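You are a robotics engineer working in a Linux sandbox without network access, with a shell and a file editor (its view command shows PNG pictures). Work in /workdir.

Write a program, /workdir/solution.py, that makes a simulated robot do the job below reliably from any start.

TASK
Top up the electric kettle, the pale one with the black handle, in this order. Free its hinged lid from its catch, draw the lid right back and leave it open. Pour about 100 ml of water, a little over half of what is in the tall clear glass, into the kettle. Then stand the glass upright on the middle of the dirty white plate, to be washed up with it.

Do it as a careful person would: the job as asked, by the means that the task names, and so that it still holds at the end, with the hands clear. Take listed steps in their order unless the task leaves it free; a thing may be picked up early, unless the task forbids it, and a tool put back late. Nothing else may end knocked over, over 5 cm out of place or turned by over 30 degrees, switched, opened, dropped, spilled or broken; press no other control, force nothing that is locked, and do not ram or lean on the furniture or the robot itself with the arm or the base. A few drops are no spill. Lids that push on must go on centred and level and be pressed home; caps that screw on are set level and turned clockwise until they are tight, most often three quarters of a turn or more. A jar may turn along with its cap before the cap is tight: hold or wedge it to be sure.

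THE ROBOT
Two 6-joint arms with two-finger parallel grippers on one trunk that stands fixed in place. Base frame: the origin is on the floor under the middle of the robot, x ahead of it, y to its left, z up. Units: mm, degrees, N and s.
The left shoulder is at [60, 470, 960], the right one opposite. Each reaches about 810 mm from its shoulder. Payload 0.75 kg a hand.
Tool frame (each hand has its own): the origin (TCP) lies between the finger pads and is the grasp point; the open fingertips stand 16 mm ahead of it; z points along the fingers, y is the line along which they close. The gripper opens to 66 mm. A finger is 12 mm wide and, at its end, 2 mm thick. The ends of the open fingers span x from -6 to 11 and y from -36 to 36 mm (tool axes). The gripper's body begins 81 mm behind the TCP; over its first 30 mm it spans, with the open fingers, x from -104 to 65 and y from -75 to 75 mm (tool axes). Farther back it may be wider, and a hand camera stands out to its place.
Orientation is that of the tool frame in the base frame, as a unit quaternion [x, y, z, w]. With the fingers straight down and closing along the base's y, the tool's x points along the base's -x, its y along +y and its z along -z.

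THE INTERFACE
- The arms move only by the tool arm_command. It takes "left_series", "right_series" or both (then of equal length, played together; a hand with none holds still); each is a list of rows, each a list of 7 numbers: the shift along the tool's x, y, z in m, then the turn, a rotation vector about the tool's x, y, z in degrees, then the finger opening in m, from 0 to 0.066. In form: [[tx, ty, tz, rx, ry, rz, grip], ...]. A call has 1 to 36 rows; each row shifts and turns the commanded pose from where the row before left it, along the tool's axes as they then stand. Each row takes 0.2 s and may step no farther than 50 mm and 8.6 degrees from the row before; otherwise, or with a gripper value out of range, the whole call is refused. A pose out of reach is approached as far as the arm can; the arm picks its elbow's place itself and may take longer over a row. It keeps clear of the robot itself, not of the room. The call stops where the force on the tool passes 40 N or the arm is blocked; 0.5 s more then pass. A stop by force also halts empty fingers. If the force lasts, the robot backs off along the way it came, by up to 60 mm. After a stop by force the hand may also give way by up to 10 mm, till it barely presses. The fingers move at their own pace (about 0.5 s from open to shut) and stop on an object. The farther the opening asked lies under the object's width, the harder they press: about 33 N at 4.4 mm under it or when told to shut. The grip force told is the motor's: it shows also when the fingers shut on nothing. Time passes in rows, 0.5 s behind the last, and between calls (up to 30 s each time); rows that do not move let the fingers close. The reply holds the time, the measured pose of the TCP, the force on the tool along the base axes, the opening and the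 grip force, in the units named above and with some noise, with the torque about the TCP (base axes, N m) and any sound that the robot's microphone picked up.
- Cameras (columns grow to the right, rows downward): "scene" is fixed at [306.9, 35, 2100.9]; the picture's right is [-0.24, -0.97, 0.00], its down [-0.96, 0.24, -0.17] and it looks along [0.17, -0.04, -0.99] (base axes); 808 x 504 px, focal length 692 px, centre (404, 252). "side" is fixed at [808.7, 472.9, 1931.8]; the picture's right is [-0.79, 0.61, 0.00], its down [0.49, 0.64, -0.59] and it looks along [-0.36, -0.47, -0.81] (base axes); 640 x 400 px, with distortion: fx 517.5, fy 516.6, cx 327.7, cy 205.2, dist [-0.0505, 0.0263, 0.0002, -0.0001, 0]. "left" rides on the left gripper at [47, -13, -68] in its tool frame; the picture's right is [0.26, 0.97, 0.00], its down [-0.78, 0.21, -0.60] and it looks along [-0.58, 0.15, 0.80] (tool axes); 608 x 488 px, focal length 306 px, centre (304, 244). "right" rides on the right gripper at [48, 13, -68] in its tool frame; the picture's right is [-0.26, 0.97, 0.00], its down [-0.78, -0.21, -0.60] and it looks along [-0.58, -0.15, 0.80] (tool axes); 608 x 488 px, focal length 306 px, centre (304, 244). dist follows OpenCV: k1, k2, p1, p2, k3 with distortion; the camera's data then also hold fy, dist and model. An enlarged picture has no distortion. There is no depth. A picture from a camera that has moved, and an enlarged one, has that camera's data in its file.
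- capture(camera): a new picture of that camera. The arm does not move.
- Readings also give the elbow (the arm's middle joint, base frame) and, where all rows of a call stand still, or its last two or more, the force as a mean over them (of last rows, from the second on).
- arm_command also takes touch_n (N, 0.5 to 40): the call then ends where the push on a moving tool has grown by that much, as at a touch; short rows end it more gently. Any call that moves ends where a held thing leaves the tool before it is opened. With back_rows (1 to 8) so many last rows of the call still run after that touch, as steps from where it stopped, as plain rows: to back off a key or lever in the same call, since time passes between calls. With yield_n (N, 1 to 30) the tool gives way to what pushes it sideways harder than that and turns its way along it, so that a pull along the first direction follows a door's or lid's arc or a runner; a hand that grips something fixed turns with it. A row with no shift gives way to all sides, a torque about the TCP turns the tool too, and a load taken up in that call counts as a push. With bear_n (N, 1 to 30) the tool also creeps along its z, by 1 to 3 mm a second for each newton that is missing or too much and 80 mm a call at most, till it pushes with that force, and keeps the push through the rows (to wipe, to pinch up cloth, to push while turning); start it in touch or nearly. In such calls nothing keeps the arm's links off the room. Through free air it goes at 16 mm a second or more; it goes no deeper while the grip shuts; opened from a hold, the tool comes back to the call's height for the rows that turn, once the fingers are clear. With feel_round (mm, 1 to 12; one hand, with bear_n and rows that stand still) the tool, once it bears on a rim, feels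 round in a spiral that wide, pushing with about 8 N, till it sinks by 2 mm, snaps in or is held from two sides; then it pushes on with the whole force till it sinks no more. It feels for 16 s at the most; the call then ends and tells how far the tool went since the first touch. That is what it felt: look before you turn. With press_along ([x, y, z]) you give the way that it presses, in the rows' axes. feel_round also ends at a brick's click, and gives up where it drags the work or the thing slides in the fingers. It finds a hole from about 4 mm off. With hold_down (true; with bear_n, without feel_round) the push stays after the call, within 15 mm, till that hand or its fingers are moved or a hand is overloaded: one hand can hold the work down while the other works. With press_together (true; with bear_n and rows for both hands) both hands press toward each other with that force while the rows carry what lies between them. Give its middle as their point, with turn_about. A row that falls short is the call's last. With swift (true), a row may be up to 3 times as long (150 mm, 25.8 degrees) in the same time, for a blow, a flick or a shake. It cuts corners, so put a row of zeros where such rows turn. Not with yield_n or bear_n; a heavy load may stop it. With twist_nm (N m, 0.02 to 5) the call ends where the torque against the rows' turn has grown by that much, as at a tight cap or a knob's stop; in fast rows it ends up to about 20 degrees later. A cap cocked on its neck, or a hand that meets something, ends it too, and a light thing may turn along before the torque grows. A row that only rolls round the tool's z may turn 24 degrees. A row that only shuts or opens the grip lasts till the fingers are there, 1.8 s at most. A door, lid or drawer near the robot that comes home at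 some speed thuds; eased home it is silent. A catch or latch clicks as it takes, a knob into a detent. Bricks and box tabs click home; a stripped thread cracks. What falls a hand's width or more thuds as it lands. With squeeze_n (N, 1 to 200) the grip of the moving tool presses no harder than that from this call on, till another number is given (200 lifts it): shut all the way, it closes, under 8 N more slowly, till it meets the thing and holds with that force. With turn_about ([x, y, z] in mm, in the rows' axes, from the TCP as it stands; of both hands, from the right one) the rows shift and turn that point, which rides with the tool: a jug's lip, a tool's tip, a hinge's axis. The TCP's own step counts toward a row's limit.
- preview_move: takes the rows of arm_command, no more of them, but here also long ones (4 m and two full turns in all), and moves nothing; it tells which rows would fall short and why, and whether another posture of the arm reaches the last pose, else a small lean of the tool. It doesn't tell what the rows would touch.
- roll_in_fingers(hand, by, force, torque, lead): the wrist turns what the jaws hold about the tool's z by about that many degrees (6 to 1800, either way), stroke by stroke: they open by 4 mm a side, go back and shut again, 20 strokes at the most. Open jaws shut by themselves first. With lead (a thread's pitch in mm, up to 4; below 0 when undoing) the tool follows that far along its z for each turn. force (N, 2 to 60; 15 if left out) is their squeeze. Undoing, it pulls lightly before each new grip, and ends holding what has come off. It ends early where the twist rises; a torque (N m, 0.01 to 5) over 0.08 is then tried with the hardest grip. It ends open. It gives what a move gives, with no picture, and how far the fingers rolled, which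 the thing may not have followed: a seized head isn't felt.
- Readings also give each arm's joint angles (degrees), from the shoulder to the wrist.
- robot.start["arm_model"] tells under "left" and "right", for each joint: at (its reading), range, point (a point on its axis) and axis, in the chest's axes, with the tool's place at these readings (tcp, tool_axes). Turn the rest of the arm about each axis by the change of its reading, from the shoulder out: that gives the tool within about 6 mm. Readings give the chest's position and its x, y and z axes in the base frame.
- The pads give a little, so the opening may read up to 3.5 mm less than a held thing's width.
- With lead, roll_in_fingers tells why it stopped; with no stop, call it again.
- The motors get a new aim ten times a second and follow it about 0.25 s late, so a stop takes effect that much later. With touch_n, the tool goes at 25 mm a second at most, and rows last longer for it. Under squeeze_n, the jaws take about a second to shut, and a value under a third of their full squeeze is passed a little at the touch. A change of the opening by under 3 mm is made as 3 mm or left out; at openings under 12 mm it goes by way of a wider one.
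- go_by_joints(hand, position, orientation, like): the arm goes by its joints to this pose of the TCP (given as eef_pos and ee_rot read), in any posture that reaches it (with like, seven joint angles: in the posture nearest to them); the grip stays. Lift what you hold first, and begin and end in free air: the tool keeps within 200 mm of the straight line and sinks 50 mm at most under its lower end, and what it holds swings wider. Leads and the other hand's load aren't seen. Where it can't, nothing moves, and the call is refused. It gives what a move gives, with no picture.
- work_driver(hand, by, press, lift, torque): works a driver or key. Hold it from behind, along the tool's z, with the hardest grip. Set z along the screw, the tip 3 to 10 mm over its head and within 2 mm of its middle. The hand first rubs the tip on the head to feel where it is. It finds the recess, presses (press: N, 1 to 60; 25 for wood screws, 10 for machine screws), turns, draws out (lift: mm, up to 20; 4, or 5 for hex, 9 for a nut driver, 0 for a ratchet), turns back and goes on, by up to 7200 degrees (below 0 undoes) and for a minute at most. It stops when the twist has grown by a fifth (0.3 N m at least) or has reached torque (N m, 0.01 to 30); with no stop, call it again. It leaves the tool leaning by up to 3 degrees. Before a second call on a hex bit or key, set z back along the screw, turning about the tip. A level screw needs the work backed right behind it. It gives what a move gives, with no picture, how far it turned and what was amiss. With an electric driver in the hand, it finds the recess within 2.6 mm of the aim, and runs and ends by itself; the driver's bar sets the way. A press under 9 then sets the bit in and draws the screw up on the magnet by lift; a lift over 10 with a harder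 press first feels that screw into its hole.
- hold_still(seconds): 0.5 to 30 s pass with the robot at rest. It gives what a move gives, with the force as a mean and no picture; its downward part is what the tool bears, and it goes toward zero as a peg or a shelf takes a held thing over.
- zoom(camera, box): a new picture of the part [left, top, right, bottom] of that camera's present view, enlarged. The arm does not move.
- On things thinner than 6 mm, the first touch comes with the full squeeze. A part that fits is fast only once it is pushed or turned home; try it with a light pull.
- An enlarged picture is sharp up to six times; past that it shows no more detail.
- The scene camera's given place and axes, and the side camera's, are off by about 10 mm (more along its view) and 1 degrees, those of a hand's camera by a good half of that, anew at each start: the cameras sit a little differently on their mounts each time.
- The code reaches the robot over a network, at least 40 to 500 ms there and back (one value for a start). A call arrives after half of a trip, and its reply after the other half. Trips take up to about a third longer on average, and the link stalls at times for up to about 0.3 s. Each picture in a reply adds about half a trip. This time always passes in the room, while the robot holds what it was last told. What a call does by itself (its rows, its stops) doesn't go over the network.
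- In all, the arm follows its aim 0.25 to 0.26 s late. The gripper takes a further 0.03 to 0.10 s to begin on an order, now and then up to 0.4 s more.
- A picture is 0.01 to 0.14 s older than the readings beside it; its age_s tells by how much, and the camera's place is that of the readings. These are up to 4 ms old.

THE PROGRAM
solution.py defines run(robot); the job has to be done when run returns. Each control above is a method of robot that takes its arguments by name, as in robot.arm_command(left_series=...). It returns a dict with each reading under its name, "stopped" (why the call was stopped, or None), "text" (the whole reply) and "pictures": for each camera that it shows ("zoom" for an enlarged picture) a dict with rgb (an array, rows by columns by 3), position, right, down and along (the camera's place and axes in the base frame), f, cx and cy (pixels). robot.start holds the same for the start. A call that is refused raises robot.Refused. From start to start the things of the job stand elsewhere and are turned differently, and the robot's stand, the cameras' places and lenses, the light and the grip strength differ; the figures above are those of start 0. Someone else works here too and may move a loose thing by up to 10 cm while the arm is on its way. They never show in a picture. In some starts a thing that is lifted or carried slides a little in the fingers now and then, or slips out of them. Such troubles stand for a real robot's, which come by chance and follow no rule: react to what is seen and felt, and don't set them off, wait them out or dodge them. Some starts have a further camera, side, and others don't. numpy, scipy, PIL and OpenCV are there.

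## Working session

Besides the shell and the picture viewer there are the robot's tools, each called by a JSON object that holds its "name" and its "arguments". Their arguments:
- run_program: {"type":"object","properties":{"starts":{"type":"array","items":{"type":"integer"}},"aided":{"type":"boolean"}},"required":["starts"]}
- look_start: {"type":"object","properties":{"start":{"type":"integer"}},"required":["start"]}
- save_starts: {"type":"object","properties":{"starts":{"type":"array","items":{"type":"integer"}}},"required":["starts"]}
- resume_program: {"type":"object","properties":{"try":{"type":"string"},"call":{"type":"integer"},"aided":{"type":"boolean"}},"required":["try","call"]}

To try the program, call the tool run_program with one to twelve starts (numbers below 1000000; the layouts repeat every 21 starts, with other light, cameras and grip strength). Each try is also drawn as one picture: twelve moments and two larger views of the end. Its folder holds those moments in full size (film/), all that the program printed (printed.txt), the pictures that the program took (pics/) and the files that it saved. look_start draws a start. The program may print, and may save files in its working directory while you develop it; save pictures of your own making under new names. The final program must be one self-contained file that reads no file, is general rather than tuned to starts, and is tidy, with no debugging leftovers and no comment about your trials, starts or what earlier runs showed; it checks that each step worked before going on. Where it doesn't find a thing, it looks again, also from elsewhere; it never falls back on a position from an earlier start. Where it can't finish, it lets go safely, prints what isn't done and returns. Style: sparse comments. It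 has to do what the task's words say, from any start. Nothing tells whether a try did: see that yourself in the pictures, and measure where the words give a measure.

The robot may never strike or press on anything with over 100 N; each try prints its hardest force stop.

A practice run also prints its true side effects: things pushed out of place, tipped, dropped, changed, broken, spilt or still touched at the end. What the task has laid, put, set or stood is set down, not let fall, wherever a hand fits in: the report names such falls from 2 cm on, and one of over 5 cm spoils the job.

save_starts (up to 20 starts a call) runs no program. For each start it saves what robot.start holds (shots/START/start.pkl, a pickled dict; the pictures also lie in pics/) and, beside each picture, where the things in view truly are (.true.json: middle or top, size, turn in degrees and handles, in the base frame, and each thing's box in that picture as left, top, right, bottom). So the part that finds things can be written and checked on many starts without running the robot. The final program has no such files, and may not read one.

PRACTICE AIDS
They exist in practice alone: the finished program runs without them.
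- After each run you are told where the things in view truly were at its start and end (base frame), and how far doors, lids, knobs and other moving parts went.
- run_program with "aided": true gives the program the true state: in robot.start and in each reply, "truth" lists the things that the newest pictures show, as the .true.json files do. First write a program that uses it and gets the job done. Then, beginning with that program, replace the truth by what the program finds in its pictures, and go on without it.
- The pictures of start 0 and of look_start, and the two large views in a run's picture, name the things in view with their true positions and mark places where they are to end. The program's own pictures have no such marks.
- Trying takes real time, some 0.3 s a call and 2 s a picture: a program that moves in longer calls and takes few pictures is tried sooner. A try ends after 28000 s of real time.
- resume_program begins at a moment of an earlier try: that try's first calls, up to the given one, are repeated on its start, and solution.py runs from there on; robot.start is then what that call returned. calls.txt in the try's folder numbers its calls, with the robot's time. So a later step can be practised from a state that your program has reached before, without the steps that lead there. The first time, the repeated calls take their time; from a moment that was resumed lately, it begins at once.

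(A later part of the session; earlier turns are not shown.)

```bash
cd /workdir; cat > tab.py <<'E'
import json,pickle,numpy as np
for s in range(40):
    d=pickle.load(open(f'shots/{s}/start.pkl','rb'))
    th={}
    for c in d['pictures']:
        for t in json.load(open(f'shots/{s}/pics/000_{c}.true.json'))['things']:
            th.setdefault(t['name'],t)
    k=th['electric kettle'];l=th['kettle lid'];g=th['tall glass'];p=th['dinner plate']
    print(s,list(d['pictures'])[3:],'K',k['centre'],k['size'],k['yaw'],k['foot_top_z'],'lid',l['centre'],l['handles'],l['pivot'],l['shut_open'],'G',g['centre'],g['size'],'P',p['centre'],p['size'],th.get('plate',{}).get('top'), [n for n in th if n not in('electric kettle','kettle lid','tall glass','dinner plate','plate')])
for s in range(40):
    d=pickle.load(open(f'shots/{s}/start.pkl','rb'))
    p=d['pictures']['scene']
    print(s,p['position'],p['along'],p['right'],p['f'],p['rgb'].shape,d['left_eef_pos'],d['chest position'],d['pictures']['left']['f'],d['pictures'].get('side',{}).get('position'))
E
python3 tab.py
python3 -c "
from PIL import Image
for b in range(2):
    W=Image.new('RGB',(3*660,4*412))
    for i in range(12):
        s=b*12+i
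        W.paste(Image.open(f'shots/{s}/pics/000_scene.png').resize((660,412)),((i%3)*660,(i//3)*412))
    W.save(f'pics/m{b}.png')
"
```

```text
0 ['side'] K [588.0, 182.0, 1008.0] [219.0, 156.0, 196.0] -76.0 [910.0, 1106.0] lid [582.0, 210.0, 1109.0] [[578.0, 226.0, 1132.0]] [595.0, 153.0, 1109.0] [0.0, 82.0] G [626.0, -21.0, 985.0] [64.0, 62.0, 150.0] P [558.0, -247.0, 922.0] [270.0, 266.0, 25.0] [558.0, -247.0, 916.0] []
1 ['side'] K [580.0, 179.0, 1008.0] [219.0, 156.0, 196.0] -106.0 [910.0, 1106.0] lid [589.0, 206.0, 1109.0] [[593.0, 221.0, 1132.0]] [572.0, 150.0, 1109.0] [0.0, 82.0] G [591.0, -119.0, 985.0] [64.0, 62.0, 150.0] P [530.0, -370.0, 922.0] [270.0, 266.0, 25.0] [530.0, -370.0, 916.0] ['kettle switch', 'dial', 'dish brush', 'kitchen timer']
2 ['side'] K [501.0, 260.0, 1008.0] [219.0, 156.0, 196.0] -141.0 [910.0, 1106.0] lid [524.0, 277.0, 1109.0] [[536.0, 288.0, 1132.0]] [478.0, 242.0, 1109.0] [0.0, 82.0] G [577.0, -19.0, 985.0] [64.0, 62.0, 150.0] P [530.0, -270.0, 922.0] [270.0, 266.0, 25.0] [530.0, -270.0, 916.0] ['kettle switch', 'dish brush']
3 ['side'] K [609.0, 223.0, 1008.0] [219.0, 156.0, 196.0] -30.0 [910.0, 1106.0] lid [585.0, 238.0, 1109.0] [[571.0, 245.0, 1132.0]] [635.0, 208.0, 1109.0] [0.0, 82.0] G [559.0, 33.0, 985.0] [64.0, 62.0, 150.0] P [580.0, -220.0, 922.0] [270.0, 266.0, 25.0] [580.0, -220.0, 916.0] []
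4 ['side'] K [428.0, 79.0, 1008.0] [219.0, 156.0, 196.0] -53.0 [910.0, 1106.0] lid [411.0, 102.0, 1109.0] [[401.0, 114.0, 1132.0]] [446.0, 55.0, 1109.0] [0.0, 82.0] G [438.0, -144.0, 985.0] [64.0, 62.0, 150.0] P [430.0, -370.0, 922.0] [270.0, 266.0, 25.0] [430.0, -370.0, 916.0] ['dial', 'dish brush', 'kitchen timer', 'fork', 'cutlery drawer']
5 ['side'] K [533.0, 241.0, 1008.0] [219.0, 156.0, 196.0] 8.0 [910.0, 1106.0] lid [505.0, 238.0, 1109.0] [[489.0, 235.0, 1132.0]] [563.0, 245.0, 1109.0] [0.0, 82.0] G [623.0, -15.0, 985.0] [64.0, 62.0, 150.0] P [530.0, -270.0, 922.0] [270.0, 266.0, 25.0] [530.0, -270.0, 916.0] ['dish brush']
6 ['side'] K [563.0, 218.0, 1008.0] [219.0, 156.0, 196.0] 102.0 [910.0, 1106.0] lid [569.0, 190.0, 1109.0] [[573.0, 174.0, 1132.0]] [557.0, 247.0, 1109.0] [0.0, 82.0] G [557.0, -41.0, 985.0] [64.0, 62.0, 150.0] P [530.0, -270.0, 922.0] [270.0, 266.0, 25.0] [530.0, -270.0, 916.0] ['dish brush']
7 ['side'] K [390.0, 54.0, 1008.0] [219.0, 156.0, 196.0] 37.0 [910.0, 1106.0] lid [367.0, 38.0, 1109.0] [[355.0, 27.0, 1132.0]] [414.0, 72.0, 1109.0] [0.0, 82.0] G [519.0, -167.0, 985.0] [64.0, 62.0, 150.0] P [430.0, -370.0, 922.0] [270.0, 266.0, 25.0] [430.0, -370.0, 916.0] ['dial', 'dish brush', 'kitchen timer', 'fork', 'cutlery drawer']
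8 ['side'] K [431.0, 182.0, 1008.0] [219.0, 156.0, 196.0] 14.0 [910.0, 1106.0] lid [403.0, 176.0, 1109.0] [[387.0, 172.0, 1132.0]] [460.0, 189.0, 1109.0] [0.0, 82.0] G [429.0, -13.0, 985.0] [64.0, 62.0, 150.0] P [430.0, -270.0, 922.0] [270.0, 266.0, 25.0] [430.0, -270.0, 916.0] ['dish brush', 'dial', 'kitchen timer', 'fork', 'cutlery drawer']
9 ['side'] K [606.0, 353.0, 1008.0] [219.0, 156.0, 196.0] 86.0 [910.0, 1106.0] lid [604.0, 325.0, 1109.0] [[603.0, 309.0, 1132.0]] [608.0, 383.0, 1109.0] [0.0, 82.0] G [536.0, 29.0, 985.0] [64.0, 62.0, 150.0] P [480.0, -220.0, 922.0] [270.0, 266.0, 25.0] [480.0, -220.0, 916.0] ['dish brush', 'fork']
10 ['side'] K [338.0, 103.0, 1008.0] [219.0, 156.0, 196.0] -178.0 [910.0, 1106.0] lid [366.0, 103.0, 1109.0] [[382.0, 104.0, 1132.0]] [308.0, 102.0, 1109.0] [0.0, 82.0] G [409.0, -119.0, 985.0] [64.0, 62.0, 150.0] P [430.0, -370.0, 922.0] [270.0, 266.0, 25.0] [430.0, -370.0, 916.0] ['dial', 'kettle switch', 'dish brush', 'kitchen timer', 'fork', 'cutlery drawer']
11 ['side'] K [589.0, 269.0, 1008.0] [219.0, 156.0, 196.0] -22.0 [910.0, 1106.0] lid [563.0, 280.0, 1109.0] [[548.0, 286.0, 1132.0]] [617.0, 258.0, 1109.0] [0.0, 82.0] G [616.0, 0.0, 985.0] [64.0, 62.0, 150.0] P [580.0, -220.0, 922.0] [270.0, 266.0, 25.0] [580.0, -220.0, 916.0] []
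12 ['side'] K [613.0, 336.0, 1008.0] [219.0, 156.0, 196.0] 90.0 [910.0, 1106.0] lid [612.0, 308.0, 1109.0] [[613.0, 292.0, 1132.0]] [613.0, 367.0, 1109.0] [0.0, 82.0] G [558.0, -77.0, 985.0] [64.0, 62.0, 150.0] P [530.0, -270.0, 922.0] [270.0, 266.0, 25.0] [530.0, -270.0, 916.0] ['dish brush']
13 ['side'] K [531.0, 212.0, 1008.0] [219.0, 156.0, 196.0] 159.0 [910.0, 1106.0] lid [557.0, 201.0, 1109.0] [[572.0, 195.0, 1132.0]] [503.0, 223.0, 1109.0] [0.0, 82.0] G [578.0, 3.0, 985.0] [64.0, 62.0, 150.0] P [530.0, -270.0, 922.0] [270.0, 266.0, 25.0] [530.0, -270.0, 916.0] ['kettle switch', 'dish brush']
14 ['side'] K [537.0, 285.0, 1008.0] [219.0, 156.0, 196.0] 168.0 [910.0, 1106.0] lid [565.0, 278.0, 1109.0] [[581.0, 275.0, 1132.0]] [508.0, 291.0, 1109.0] [0.0, 82.0] G [645.0, -33.0, 985.0] [64.0, 62.0, 150.0] P [530.0, -270.0, 922.0] [270.0, 266.0, 25.0] [530.0, -270.0, 916.0] ['kettle switch', 'dish brush']
15 ['side'] K [425.0, 128.0, 1008.0] [219.0, 156.0, 196.0] 57.0 [910.0, 1106.0] lid [409.0, 105.0, 1109.0] [[401.0, 91.0, 1132.0]] [442.0, 153.0, 1109.0] [0.0, 82.0] G [487.0, -61.0, 985.0] [64.0, 62.0, 150.0] P [430.0, -270.0, 922.0] [270.0, 266.0, 25.0] [430.0, -270.0, 916.0] ['dish brush', 'dial', 'fork', 'kitchen timer', 'cutlery drawer']
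16 ['side'] K [361.0, 65.0, 1008.0] [219.0, 156.0, 196.0] -105.0 [910.0, 1106.0] lid [369.0, 92.0, 1109.0] [[372.0, 107.0, 1132.0]] [353.0, 36.0, 1109.0] [0.0, 82.0] G [532.0, -69.0, 985.0] [64.0, 62.0, 150.0] P [430.0, -320.0, 922.0] [270.0, 266.0, 25.0] [430.0, -320.0, 916.0] ['dish brush', 'dial', 'kitchen timer', 'fork', 'cutlery drawer']
17 ['side'] K [547.0, 191.0, 1008.0] [219.0, 156.0, 196.0] -50.0 [910.0, 1106.0] lid [530.0, 213.0, 1109.0] [[519.0, 225.0, 1132.0]] [567.0, 168.0, 1109.0] [0.0, 82.0] G [604.0, -50.0, 985.0] [64.0, 62.0, 150.0] P [530.0, -270.0, 922.0] [270.0, 266.0, 25.0] [530.0, -270.0, 916.0] ['dish brush']
18 ['side'] K [476.0, 143.0, 1008.0] [219.0, 156.0, 196.0] 88.0 [910.0, 1106.0] lid [475.0, 115.0, 1109.0] [[475.0, 99.0, 1132.0]] [477.0, 173.0, 1109.0] [0.0, 82.0] G [441.0, -75.0, 985.0] [64.0, 62.0, 150.0] P [430.0, -320.0, 922.0] [270.0, 266.0, 25.0] [430.0, -320.0, 916.0] ['dish brush', 'dial', 'kitchen timer', 'fork', 'cutlery drawer']
19 ['side'] K [450.0, 18.0, 1008.0] [219.0, 156.0, 196.0] 111.0 [910.0, 1106.0] lid [459.0, -8.0, 1109.0] [[466.0, -23.0, 1132.0]] [439.0, 46.0, 1109.0] [0.0, 82.0] G [390.0, -185.0, 985.0] [64.0, 62.0, 150.0] P [430.0, -370.0, 922.0] [270.0, 266.0, 25.0] [430.0, -370.0, 916.0] ['dial', 'dish brush', 'kitchen timer', 'fork', 'cutlery drawer']
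20 ['side'] K [410.0, 109.0, 1008.0] [219.0, 156.0, 196.0] 1.0 [910.0, 1106.0] lid [382.0, 110.0, 1109.0] [[366.0, 109.0, 1132.0]] [440.0, 110.0, 1109.0] [0.0, 82.0] G [481.0, -110.0, 985.0] [64.0, 62.0, 150.0] P [430.0, -370.0, 922.0] [270.0, 266.0, 25.0] [430.0, -370.0, 916.0] ['dial', 'dish brush', 'kitchen timer', 'fork', 'cutlery drawer']
21 ['side'] K [588.0, 182.0, 1008.0] [219.0, 156.0, 196.0] -76.0 [910.0, 1106.0] lid [582.0, 210.0, 1109.0] [[578.0, 226.0, 1132.0]] [595.0, 153.0, 1109.0] [0.0, 82.0] G [626.0, -21.0, 985.0] [64.0, 62.0, 150.0] P [558.0, -247.0, 922.0] [270.0, 266.0, 25.0] [558.0, -247.0, 916.0] []
22 ['side'] K [580.0, 179.0, 1008.0] [219.0, 156.0, 196.0] -106.0 [910.0, 1106.0] lid [589.0, 206.0, 1109.0] [[593.0, 221.0, 1132.0]] [572.0, 150.0, 1109.0] [0.0, 82.0] G [591.0, -119.0, 985.0] [64.0, 62.0, 150.0] P [530.0, -370.0, 922.0] [270.0, 266.0, 25.0] [530.0, -370.0, 916.0] ['kettle switch', 'dial', 'dish brush', 'kitchen timer']
23 ['side'] K [501.0, 260.0, 1008.0] [219.0, 156.0, 196.0] -141.0 [910.0, 1106.0] lid [524.0, 277.0, 1109.0] [[536.0, 288.0, 1132.0]] [478.0, 242.0, 1109.0] [0.0, 82.0] G [577.0, -19.0, 985.0] [64.0, 62.0, 150.0] P [530.0, -270.0, 922.0] [270.0, 266.0, 25.0] [530.0, -270.0, 916.0] ['kettle switch', 'dish brush']
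24 ['side'] K [609.0, 223.0, 1008.0] [219.0, 156.0, 196.0] -30.0 [910.0, 1106.0] lid [585.0, 238.0, 1109.0] [[571.0, 245.0, 1132.0]] [635.0, 208.0, 1109.0] [0.0, 82.0] G [559.0, 33.0, 985.0] [64.0, 62.0, 150.0] P [580.0, -220.0, 922.0] [270.0, 266.0, 25.0] [580.0, -220.0, 916.0] []
25 ['side'] K [428.0, 79.0, 1008.0] [219.0, 156.0, 196.0] -53.0 [910.0, 1106.0] lid [411.0, 102.0, 1109.0] [[401.0, 114.0, 1132.0]] [446.0, 55.0, 1109.0] [0.0, 82.0] G [438.0, -144.0, 985.0] [64.0, 62.0, 150.0] P [430.0, -370.0, 922.0] [270.0, 266.0, 25.0] [430.0, -370.0, 916.0] ['dial', 'dish brush', 'kitchen timer', 'fork', 'cutlery drawer']
26 ['side'] K [533.0, 241.0, 1008.0] [219.0, 156.0, 196.0] 8.0 [910.0, 1106.0] lid [505.0, 238.0, 1109.0] [[489.0, 235.0, 1132.0]] [563.0, 245.0, 1109.0] [0.0, 82.0] G [623.0, -15.0, 985.0] [64.0, 62.0, 150.0] P [530.0, -270.0, 922.0] [270.0, 266.0, 25.0] [530.0, -270.0, 916.0] ['dish brush']
27 ['side'] K [563.0, 218.0, 1008.0] [219.0, 156.0, 196.0] 102.0 [910.0, 1106.0] lid [569.0, 190.0, 1109.0] [[573.0, 174.0, 1132.0]] [557.0, 247.0, 1109.0] [0.0, 82.0] G [557.0, -41.0, 985.0] [64.0, 62.0, 150.0] P [530.0, -270.0, 922.0] [270.0, 266.0, 25.0] [530.0, -270.0, 916.0] ['dish brush']
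28 ['side'] K [390.0, 54.0, 1008.0] [219.0, 156.0, 196.0] 37.0 [910.0, 1106.0] lid [367.0, 38.0, 1109.0] [[355.0, 27.0, 1132.0]] [414.0, 72.0, 1109.0] [0.0, 82.0] G [519.0, -167.0, 985.0] [64.0, 62.0, 150.0] P [430.0, -370.0, 922.0] [270.0, 266.0, 25.0] [430.0, -370.0, 916.0] ['dial', 'dish brush', 'kitchen timer', 'fork', 'cutlery drawer']
29 ['side'] K [431.0, 182.0, 1008.0] [219.0, 156.0, 196.0] 14.0 [910.0, 1106.0] lid [403.0, 176.0, 1109.0] [[387.0, 172.0, 1132.0]] [460.0, 189.0, 1109.0] [0.0, 82.0] G [429.0, -13.0, 985.0] [64.0, 62.0, 150.0] P [430.0, -270.0, 922.0] [270.0, 266.0, 25.0] [430.0, -270.0, 916.0] ['dish brush', 'dial', 'kitchen timer', 'fork', 'cutlery drawer']
30 ['side'] K [606.0, 353.0, 1008.0] [219.0, 156.0, 196.0] 86.0 [910.0, 1106.0] lid [604.0, 325.0, 1109.0] [[603.0, 309.0, 1132.0]] [608.0, 383.0, 1109.0] [0.0, 82.0] G [536.0, 29.0, 985.0] [64.0, 62.0, 150.0] P [480.0, -220.0, 922.0] [270.0, 266.0, 25.0] [480.0, -220.0, 916.0] ['dish brush', 'fork']
31 ['side'] K [338.0, 103.0, 1008.0] [219.0, 156.0, 196.0] -178.0 [910.0, 1106.0] lid [366.0, 103.0, 1109.0] [[382.0, 104.0, 1132.0]] [308.0, 102.0, 1109.0] [0.0, 82.0] G [409.0, -119.0, 985.0] [64.0, 62.0, 150.0] P [430.0, -370.0, 922.0] [270.0, 266.0, 25.0] [430.0, -370.0, 916.0] ['dial', 'kettle switch', 'dish brush', 'kitchen timer', 'fork', 'cutlery drawer']
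32 ['side'] K [589.0, 269.0, 1008.0] [219.0, 156.0, 196.0] -22.0 [910.0, 1106.0] lid [563.0, 280.0, 1109.0] [[548.0, 286.0, 1132.0]] [617.0, 258.0, 1109.0] [0.0, 82.0] G [616.0, 0.0, 985.0] [64.0, 62.0, 150.0] P [580.0, -220.0, 922.0] [270.0, 266.0, 25.0] [580.0, -220.0, 916.0] []
33 ['side'] K [613.0, 336.0, 1008.0] [219.0, 156.0, 196.0] 90.0 [910.0, 1106.0] lid [612.0, 308.0, 1109.0] [[613.0, 292.0, 1132.0]] [613.0, 367.0, 1109.0] [0.0, 82.0] G [558.0, -77.0, 985.0] [64.0, 62.0, 150.0] P [530.0, -270.0, 922.0] [270.0, 266.0, 25.0] [530.0, -270.0, 916.0] ['dish brush']
34 ['side'] K [531.0, 212.0, 1008.0] [219.0, 156.0, 196.0] 159.0 [910.0, 1106.0] lid [557.0, 201.0, 1109.0] [[572.0, 195.0, 1132.0]] [503.0, 223.0, 1109.0] [0.0, 82.0] G [578.0, 3.0, 985.0] [64.0, 62.0, 150.0] P [530.0, -270.0, 922.0] [270.0, 266.0, 25.0] [530.0, -270.0, 916.0] ['kettle switch', 'dish brush']
35 ['side'] K [537.0, 285.0, 1008.0] [219.0, 156.0, 196.0] 168.0 [910.0, 1106.0] lid [565.0, 278.0, 1109.0] [[581.0, 275.0, 1132.0]] [508.0, 291.0, 1109.0] [0.0, 82.0] G [645.0, -33.0, 985.0] [64.0, 62.0, 150.0] P [530.0, -270.0, 922.0] [270.0, 266.0, 25.0] [530.0, -270.0, 916.0] ['kettle switch', 'dish brush']
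36 ['side'] K [425.0, 128.0, 1008.0] [219.0, 156.0, 196.0] 57.0 [910.0, 1106.0] lid [409.0, 105.0, 1109.0] [[401.0, 91.0, 1132.0]] [442.0, 153.0, 1109.0] [0.0, 82.0] G [487.0, -61.0, 985.0] [64.0, 62.0, 150.0] P [430.0, -270.0, 922.0] [270.0, 266.0, 25.0] [430.0, -270.0, 916.0] ['dish brush', 'dial', 'fork', 'kitchen timer', 'cutlery drawer']
37 ['side'] K [361.0, 65.0, 1008.0] [219.0, 156.0, 196.0] -105.0 [910.0, 1106.0] lid [369.0, 92.0, 1109.0] [[372.0, 107.0, 1132.0]] [353.0, 36.0, 1109.0] [0.0, 82.0] G [532.0, -69.0, 985.0] [64.0, 62.0, 150.0] P [430.0, -320.0, 922.0] [270.0, 266.0, 25.0] [430.0, -320.0, 916.0] ['dish brush', 'dial', 'kitchen timer', 'fork', 'cutlery drawer']
38 ['side'] K [547.0, 191.0, 1008.0] [219.0, 156.0, 196.0] -50.0 [910.0, 1106.0] lid [530.0, 213.0, 1109.0] [[519.0, 225.0, 1132.0]] [567.0, 168.0, 1109.0] [0.0, 82.0] G [604.0, -50.0, 985.0] [64.0, 62.0, 150.0] P [530.0, -270.0, 922.0] [270.0, 266.0, 25.0] [530.0, -270.0, 916.0] ['dish brush']
39 ['side'] K [476.0, 143.0, 1008.0] [219.0, 156.0, 196.0] 88.0 [910.0, 1106.0] lid [475.0, 115.0, 1109.0] [[475.0, 99.0, 1132.0]] [477.0, 173.0, 1109.0] [0.0, 82.0] G [441.0, -75.0, 985.0] [64.0, 62.0, 150.0] P [430.0, -320.0, 922.0] [270.0, 266.0, 25.0] [430.0, -320.0, 916.0] ['dish brush', 'dial', 'kitchen timer', 'fork', 'cutlery drawer']
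0 [ 306.9   35.  2100.9] [ 0.1651 -0.0415 -0.9854] [-0.244  -0.9698  0.    ] 692.4 (504, 808, 3) [300.1, 469.9, 1158.5] [0.0, -0.1, 960.0] 306.5 [ 808.7  472.9 1931.8]
1 [ 508.9   98.4 2121.8] [-0.0772 -0.1443 -0.9865] [-0.8817  0.4718  0.    ] 543.8 (504, 808, 3) [300.3, 469.6, 1158.1] [-0.0, -0.1, 959.7] 306.5 [  51.6  518.1 1847.7]
2 [ 766.6  161.  2030.4] [-0.3771 -0.0885 -0.9219] [-0.2283  0.9736  0.    ] 692.4 (504, 808, 3) [300.6, 469.9, 1157.7] [0.2, -0.1, 960.2] 306.5 [  10.1  361.  1914.5]
3 [ 745.2  -75.2 2100. ] [-0.2972  0.0284 -0.9544] [0.0953 0.9955 0.    ] 685.9 (504, 808, 3) [300.5, 470.2, 1158.2] [-0.3, 0.1, 960.3] 306.5 [ 624.8 -686.3 1829.8]
4 [  47.9 -169.4 2059.7] [ 0.3391  0.0737 -0.9379] [ 0.2125 -0.9772  0.    ] 692.4 (504, 808, 3) [300.6, 470.3, 1158.3] [0.0, 0.2, 960.1] 306.5 [ 555.8 -621.8 1876.5]
5 [ 655.5   -8.8 2084.3] [-0.2465  0.003  -0.9691] [0.0123 0.9999 0.    ] 682.5 (504, 808, 3) [300.1, 470.5, 1157.8] [-0.1, -0.0, 960.0] 306.5 [ 584.1 -746.4 1718.2]
6 [ 522.7 -113.7 2103.9] [-0.0925  0.1184 -0.9887] [0.7881 0.6155 0.    ] 593.6 (504, 808, 3) [300.7, 469.8, 1157.9] [0.0, -0.0, 960.1] 306.5 [ 442.   589.8 1905.4]
7 [  84.5   14.3 2104.7] [ 0.251  -0.0133 -0.9679] [-0.0528 -0.9986  0.    ] 679.9 (504, 808, 3) [300.4, 470.6, 1158.4] [0.0, 0.2, 960.1] 306.5 [  725.2 -1429.5  2035.6]
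8 [ 181.7 -304.8 2016.4] [ 0.1514  0.3414 -0.9277] [ 0.9142 -0.4054  0.    ] 519.5 (504, 808, 3) [300.4, 469.7, 1158.0] [-0.1, 0.1, 960.2] 306.5 [ 821.8  609.6 1657.1]
9 [ 706.7  123.4 2067. ] [-0.2796 -0.0546 -0.9586] [-0.1917  0.9815  0.    ] 662.8 (504, 808, 3) [300.5, 470.4, 1158.7] [0.0, 0.0, 959.9] 306.5 [-142.8  421.5 2221.9]
10 [ -89.1   14.4 2081.7] [ 0.4005 -0.0116 -0.9162] [-0.0288 -0.9996  0.    ] 692.4 (504, 808, 3) [300.3, 469.8, 1158.1] [0.1, 0.1, 960.0] 306.5 [ 386.  -627.1 1922.4]
11 [ 749.8  -49.3 2094. ] [-0.3078  0.0221 -0.9512] [0.0716 0.9974 0.    ] 692.4 (504, 808, 3) [300.1, 469.9, 1158.1] [-0.1, 0.2, 960.0] 306.5 [ 291.3 -684.5 1797.2]
12 [ 599.2  -89.2 2101.5] [-0.1653  0.1144 -0.9796] [0.5691 0.8223 0.    ] 631.9 (504, 808, 3) [300.5, 469.7, 1158.4] [0.0, -0.1, 960.1] 306.5 [ 678.6  594.3 1883. ]
13 [ 671.5   14.8 2087.4] [-0.252  -0.0061 -0.9677] [-0.0241  0.9997  0.    ] 685.4 (504, 808, 3) [300.3, 470.5, 1158.1] [-0.2, -0.0, 959.9] 306.5 [ 299.  -700.3 1772. ]
14 [ 728.8  -65.5 2082.3] [-0.3147  0.0409 -0.9483] [0.1288 0.9917 0.    ] 692.4 (504, 808, 3) [300.6, 470.5, 1158.1] [-0.1, -0.1, 959.9] 306.5 [ 973.5  582.9 2218.2]
15 [ 281.8   35.  2080. ] [ 0.0482 -0.0807 -0.9956] [-0.8586 -0.5126  0.    ] 673.9 (504, 808, 3) [300.4, 469.5, 1158.0] [0.1, -0.2, 960.0] 306.5 [ 701.8 -629.8 2205.2]
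16 [ 562.6 -248.2 2037.3] [-0.29    0.1739 -0.9411] [0.5144 0.8575 0.    ] 546.7 (504, 808, 3) [300.5, 469.9, 1158.3] [0.0, 0.2, 960.1] 306.5 [  405.9 -1270.1  2260.1]
17 [ 303.2 -295.2 2048.4] [ 0.1296  0.3213 -0.938 ] [ 0.9274 -0.3741  0.    ] 536.8 (504, 808, 3) [300.2, 469.7, 1158.1] [0.1, -0.1, 960.1] 306.5 [-160.7  504.2 1646.4]
18 [ 527.1  281.5 2030.9] [-0.2098 -0.3277 -0.9212] [-0.8422  0.5392  0.    ] 664.4 (504, 808, 3) [300.5, 469.9, 1158.1] [-0.1, 0.0, 960.1] 306.5 [  14.2 -560.8 1803.3]
19 [ 602.4  237.7 2068.3] [-0.3025 -0.2224 -0.9268] [-0.5924  0.8056  0.    ] 692.4 (504, 808, 3) [300.3, 470.1, 1158.4] [0.1, 0.1, 960.0] 306.5 [ 463.2 -602.4 1912.2]
20 [  89.7 -118.2 2110.4] [ 0.2416 -0.0094 -0.9703] [-0.0389 -0.9992  0.    ] 692.4 (504, 808, 3) [300.6, 470.2, 1157.7] [0.1, 0.2, 959.9] 306.5 [ 413.3 -650.5 1887.2]
21 [ 662.9   64.6 2103.3] [-0.2335 -0.0147 -0.9722] [-0.0629  0.998   0.    ] 650.3 (504, 808, 3) [300.2, 469.9, 1158.0] [-0.2, -0.1, 960.1] 306.5 [  439.9 -1477.4  2002.2]
22 [ 682.3 -167.4 2090.9] [-0.2538  0.1016 -0.9619] [0.3715 0.9284 0.    ] 684.1 (504, 808, 3) [300.2, 469.6, 1158.0] [-0.0, -0.1, 960.2] 306.5 [  329.4 -1112.2  1833.4]
23 [ 659.4  145.6 2066.3] [-0.258  -0.0695 -0.9636] [-0.26    0.9656  0.    ] 692.4 (504, 808, 3) [300.4, 469.9, 1157.6] [-0.1, -0.0, 960.0] 306.5 [ 632.9 -691.3 1761.1]
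24 [ 731.2  239.8 2075.2] [-0.2801 -0.1289 -0.9513] [-0.4181  0.9084  0.    ] 692.4 (504, 808, 3) [300.5, 470.1, 1158.0] [-0.0, 0.1, 959.9] 306.5 [ 622.5 -827.3 1639.1]
25 [ 644.2  -47.6 2088.2] [-0.336   0.0389 -0.941 ] [0.1151 0.9934 0.    ] 692.4 (504, 808, 3) [300.6, 470.4, 1158.3] [0.1, -0.1, 959.9] 306.5 [-507.9 -751.6 1810.7]
26 [ 427.6   66.5 2103.7] [ 0.0122 -0.0665 -0.9977] [-0.9835 -0.1809  0.    ] 602.9 (504, 808, 3) [300.4, 470.2, 1158.0] [0.0, -0.1, 960.0] 306.5 [ 165.8  608.5 1817.5]
27 [ 623.1  262.9 2063.2] [-0.27   -0.2083 -0.9401] [-0.6108  0.7918  0.    ] 692.4 (504, 808, 3) [300.7, 470.0, 1157.9] [-0.1, -0.0, 960.0] 306.5 [ 514.5 -783.2 1683.8]
28 [ 257.    65.4 2132.9] [ 0.0618 -0.1801 -0.9817] [-0.9458 -0.3246  0.    ] 663.2 (504, 808, 3) [300.3, 470.4, 1158.2] [-0.1, -0.0, 960.0] 306.5 [  162.2 -1141.3  1801.1]
29 [ 265.7 -197.  2059.9] [ 0.0406  0.2143 -0.9759] [ 0.9825 -0.1863  0.    ] 550.6 (504, 808, 3) [300.5, 469.7, 1157.8] [-0.1, 0.0, 959.9] 306.5 [ -74.9  509.9 1800.3]
30 [ 183.7   -5.1 2063.6] [ 0.3115  0.0794 -0.9469] [ 0.247 -0.969  0.   ] 570.0 (504, 808, 3) [300.5, 470.3, 1158.7] [-0.2, -0.1, 960.0] 306.5 [ 587.5 -746.  1720.8]
31 [  15.6 -144.4 2107.1] [ 0.2823  0.1175 -0.9521] [ 0.3842 -0.9232  0.    ] 692.4 (504, 808, 3) [300.3, 469.6, 1158.3] [0.1, -0.0, 960.0] 306.5 [ 661.2 -959.7 2016.8]
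32 [ 269.5   66.  2092.8] [ 0.205  -0.0349 -0.9781] [-0.1678 -0.9858  0.    ] 692.4 (504, 808, 3) [300.1, 469.8, 1158.2] [0.1, 0.0, 959.9] 306.5 [ 742.5  514.  1941. ]
33 [ 633.9  -74.8 2103.6] [-0.2026  0.0984 -0.9743] [0.4369 0.8995 0.    ] 622.2 (504, 808, 3) [300.5, 469.6, 1158.4] [-0.0, 0.0, 960.0] 306.5 [ 838.8  553.8 1853.6]
34 [ 482.5 -171.  2094.4] [-0.0578  0.1677 -0.9841] [0.9454 0.3259 0.    ] 582.5 (504, 808, 3) [300.3, 470.4, 1158.2] [-0.2, -0.1, 960.1] 306.5 [ 870.2  393.6 1920.8]
35 [ 590.6   90.7 2106.1] [-0.1521 -0.0135 -0.9883] [-0.0886  0.9961  0.    ] 692.4 (504, 808, 3) [300.4, 470.6, 1158.1] [0.1, 0.0, 959.9] 306.5 [  700.7 -1038.5  1913.4]
36 [ 381.9 -261.8 2043.6] [-0.062   0.238  -0.9693] [0.9677 0.2523 0.    ] 589.1 (504, 808, 3) [300.3, 469.7, 1158.2] [-0.1, 0.0, 960.0] 306.5 [-353.3 -696.7 1949.2]
37 [ 506.3   22.9 2085.4] [-0.1979 -0.1    -0.9751] [-0.4509  0.8926  0.    ] 692.4 (504, 808, 3) [300.4, 469.9, 1158.3] [-0.1, 0.0, 959.7] 306.5 [ 402.9 -636.2 1839.8]
38 [ 652.2 -212.9 2070.6] [-0.2684  0.1498 -0.9516] [0.4873 0.8732 0.    ] 621.4 (504, 808, 3) [300.2, 469.6, 1158.2] [0.1, 0.3, 959.9] 306.5 [ 809.5  439.  1932.6]
39 [ 631.    21.5 2040.2] [-0.3043 -0.0154 -0.9525] [-0.0505  0.9987  0.    ] 663.6 (504, 808, 3) [300.6, 470.0, 1158.0] [0.0, 0.0, 959.9] 306.5 [  18.9 -458.7 1883.8]
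```

View /workdir/pics/m0.png

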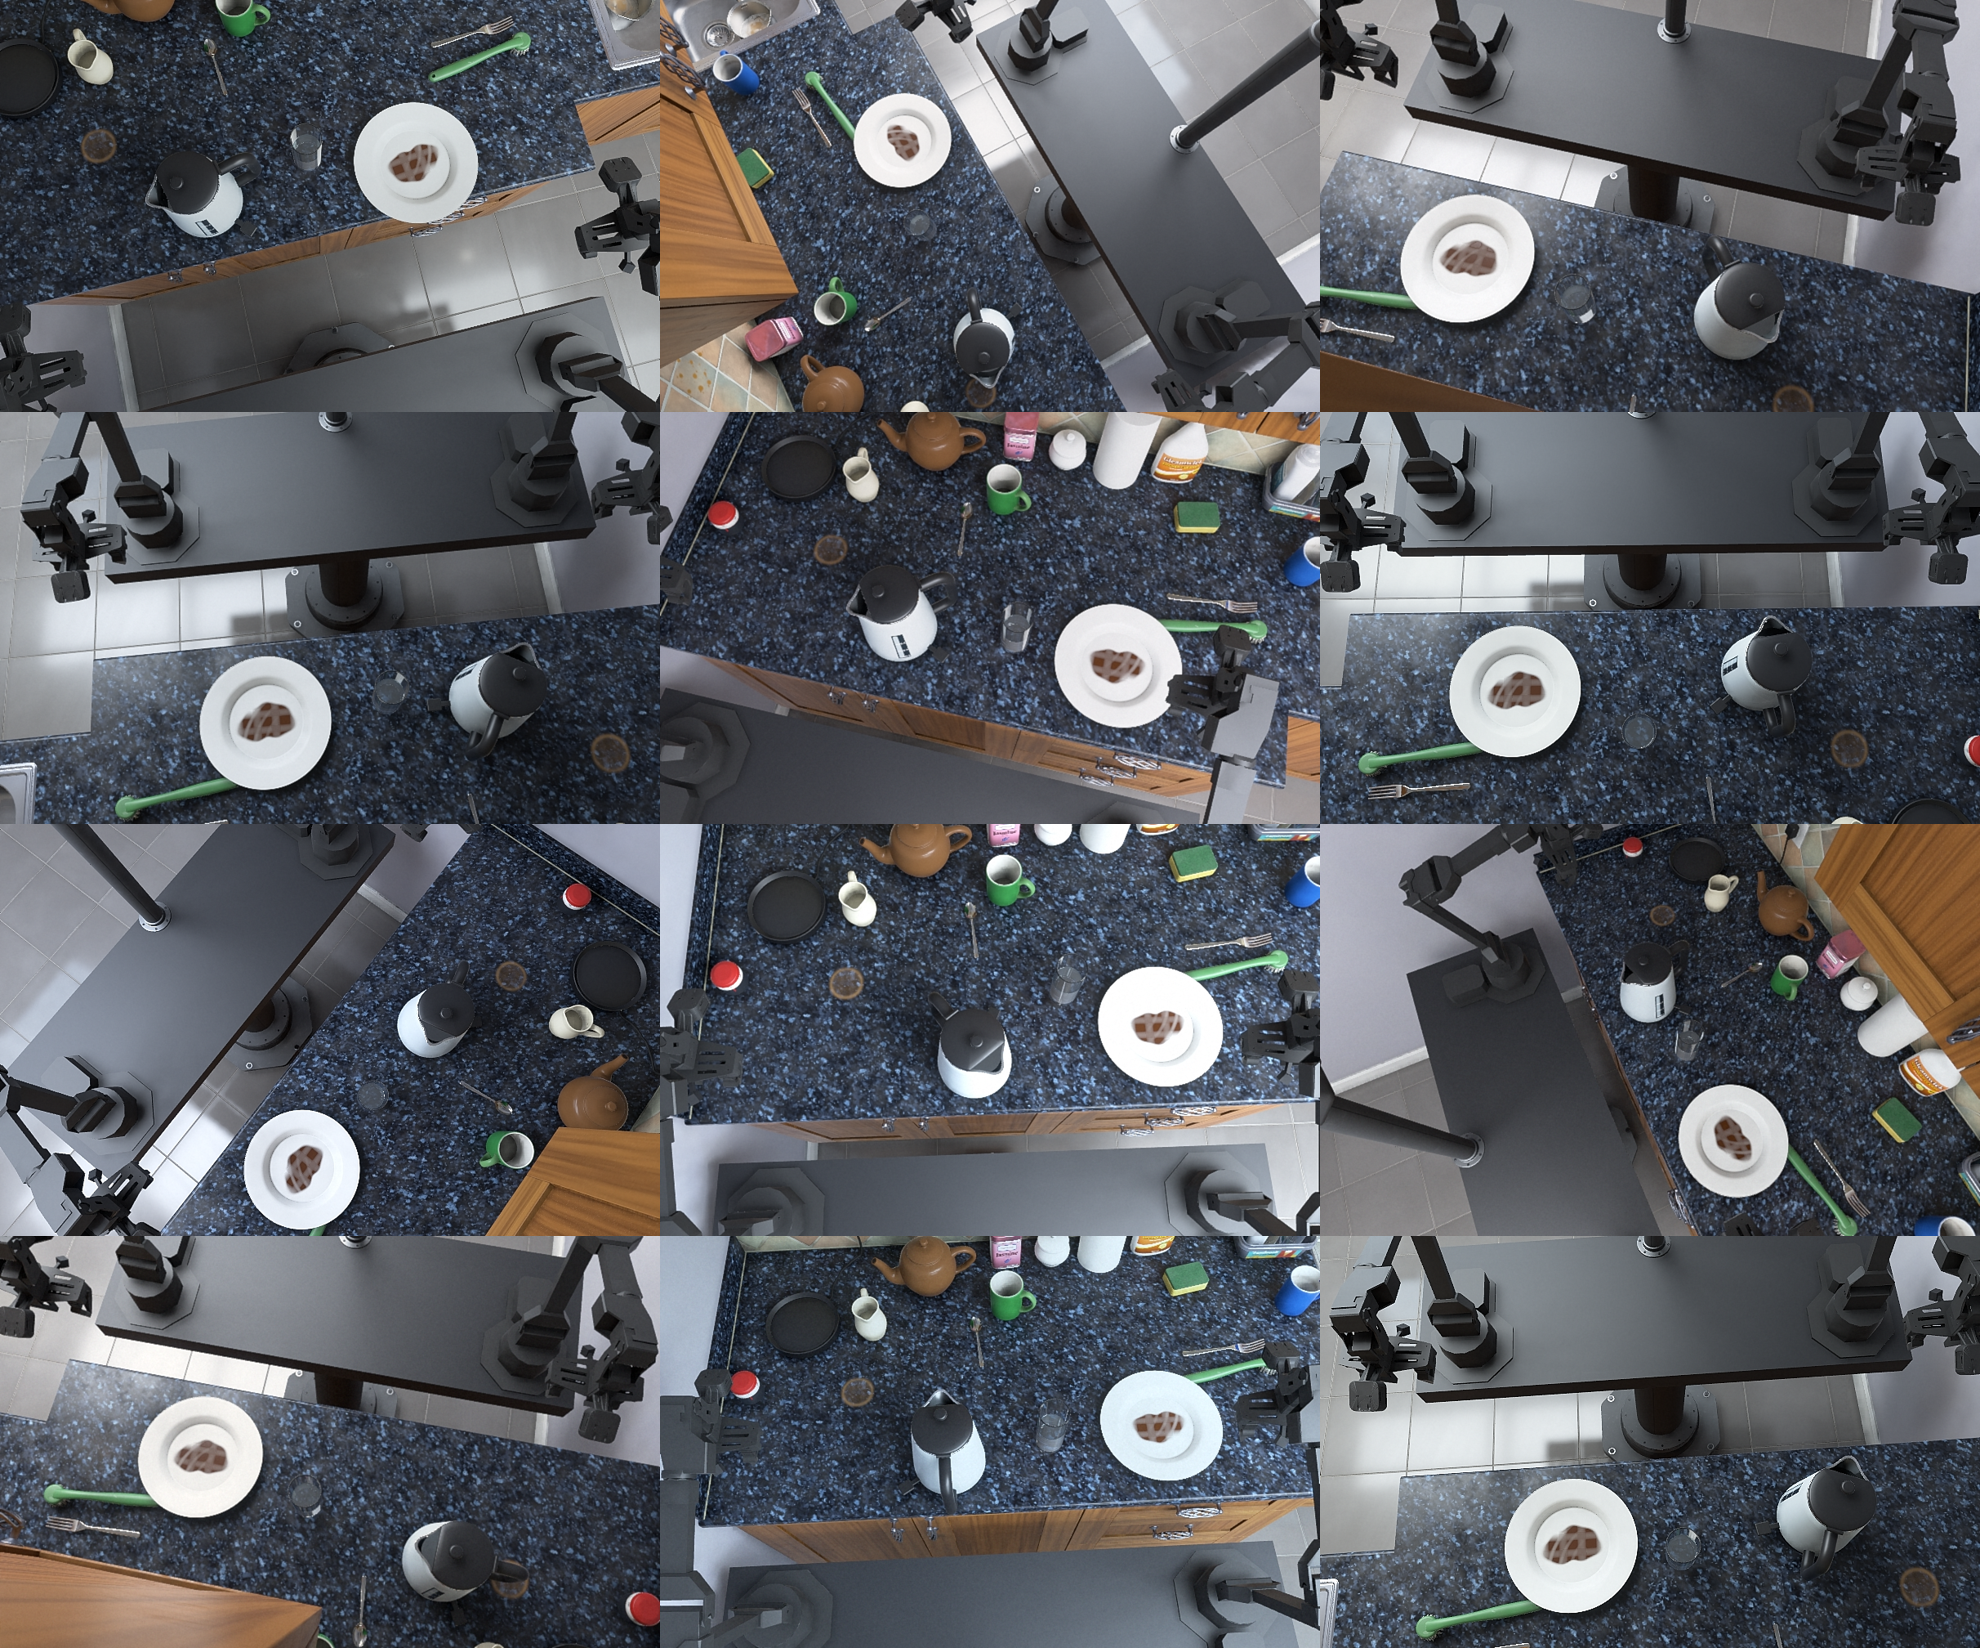

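View /workdir/pics/m1.png

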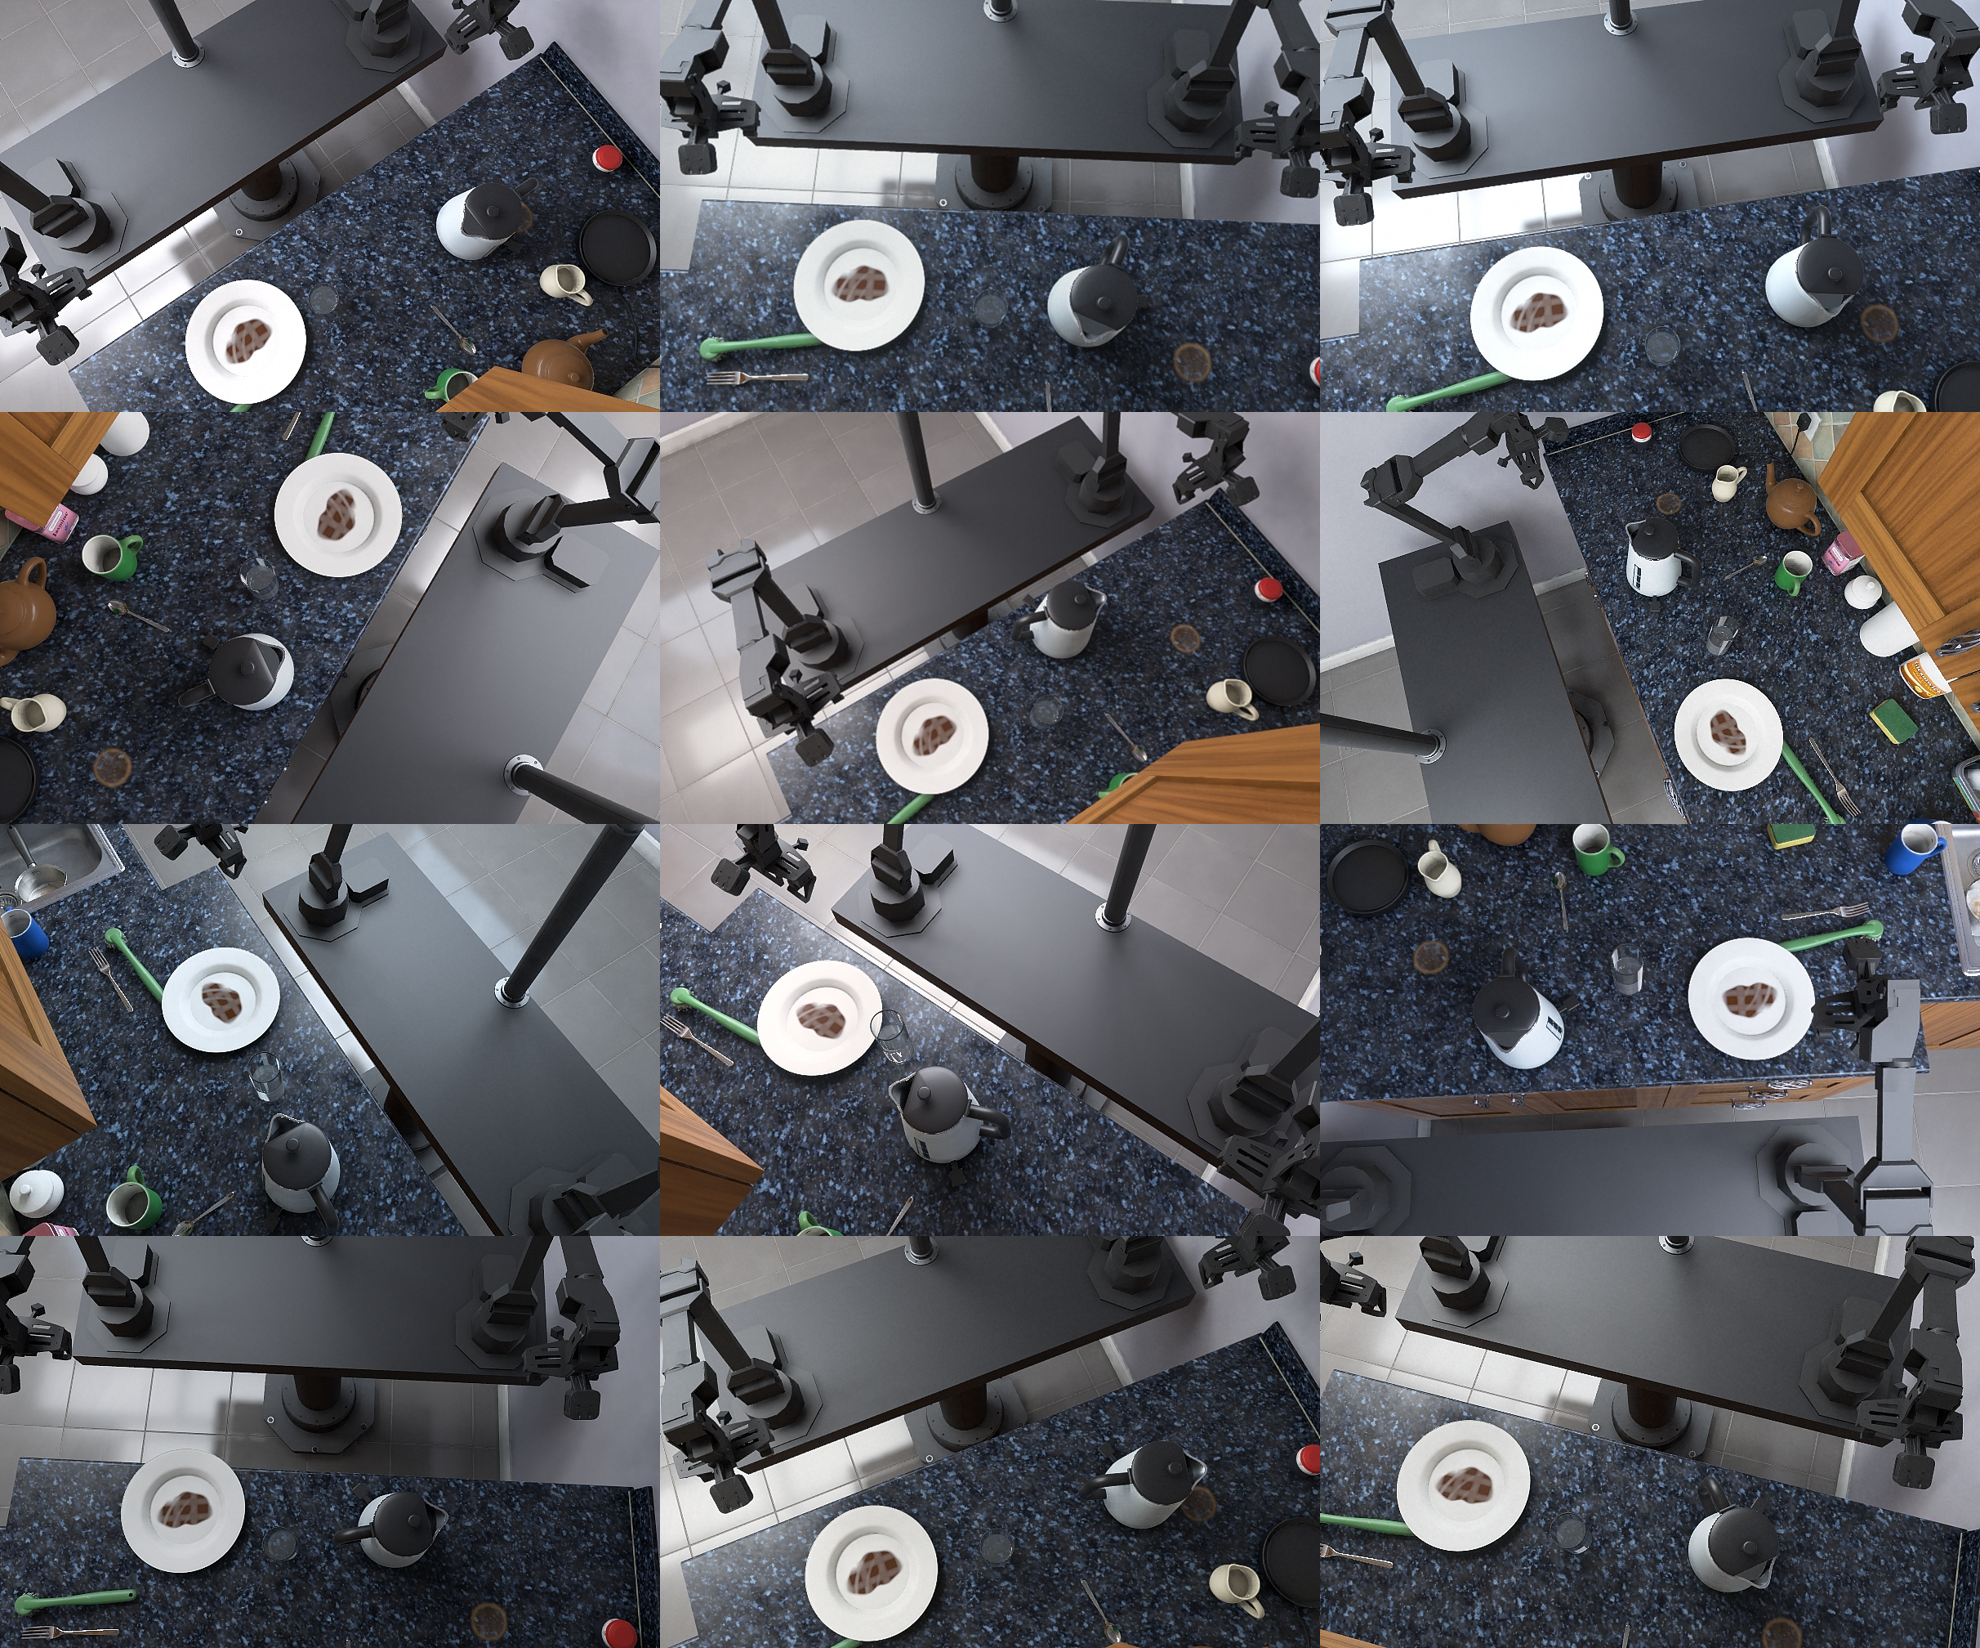

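```bash
cd /workdir; cat > solution.py <<'E'
import numpy as np
def run(robot):
    print([m for m in dir(robot) if not m.startswith('_')])
    tr={t['name']:t for t in robot.start['truth']} if isinstance(robot.start['truth'],list) else robot.start['truth']
    print(robot.start['truth'])
    for cam in ('scene','side'):
        p=robot.start['pictures'][cam]
        for n,h in (('electric kettle',100),('tall glass',50)):
            c=np.array(tr[n]['centre'])-p['position']
            u=p['cx']+p['f']*c@p['right']/(c@p['along']);v=p['cy']+p['f']*c@p['down']/(c@p['along'])
            H,W=p['rgb'].shape[:2]
            box=[int(max(0,u-h)),int(max(0,v-h)),int(min(W,u+h)),int(min(H,v+h))]
            r=robot.zoom(camera=cam,box=box)
            print(box,{k:(v if k!='rgb' else v.shape) for k,v in r['pictures']['zoom'].items()}, r['text'])
E
```

```text
(no output)
```

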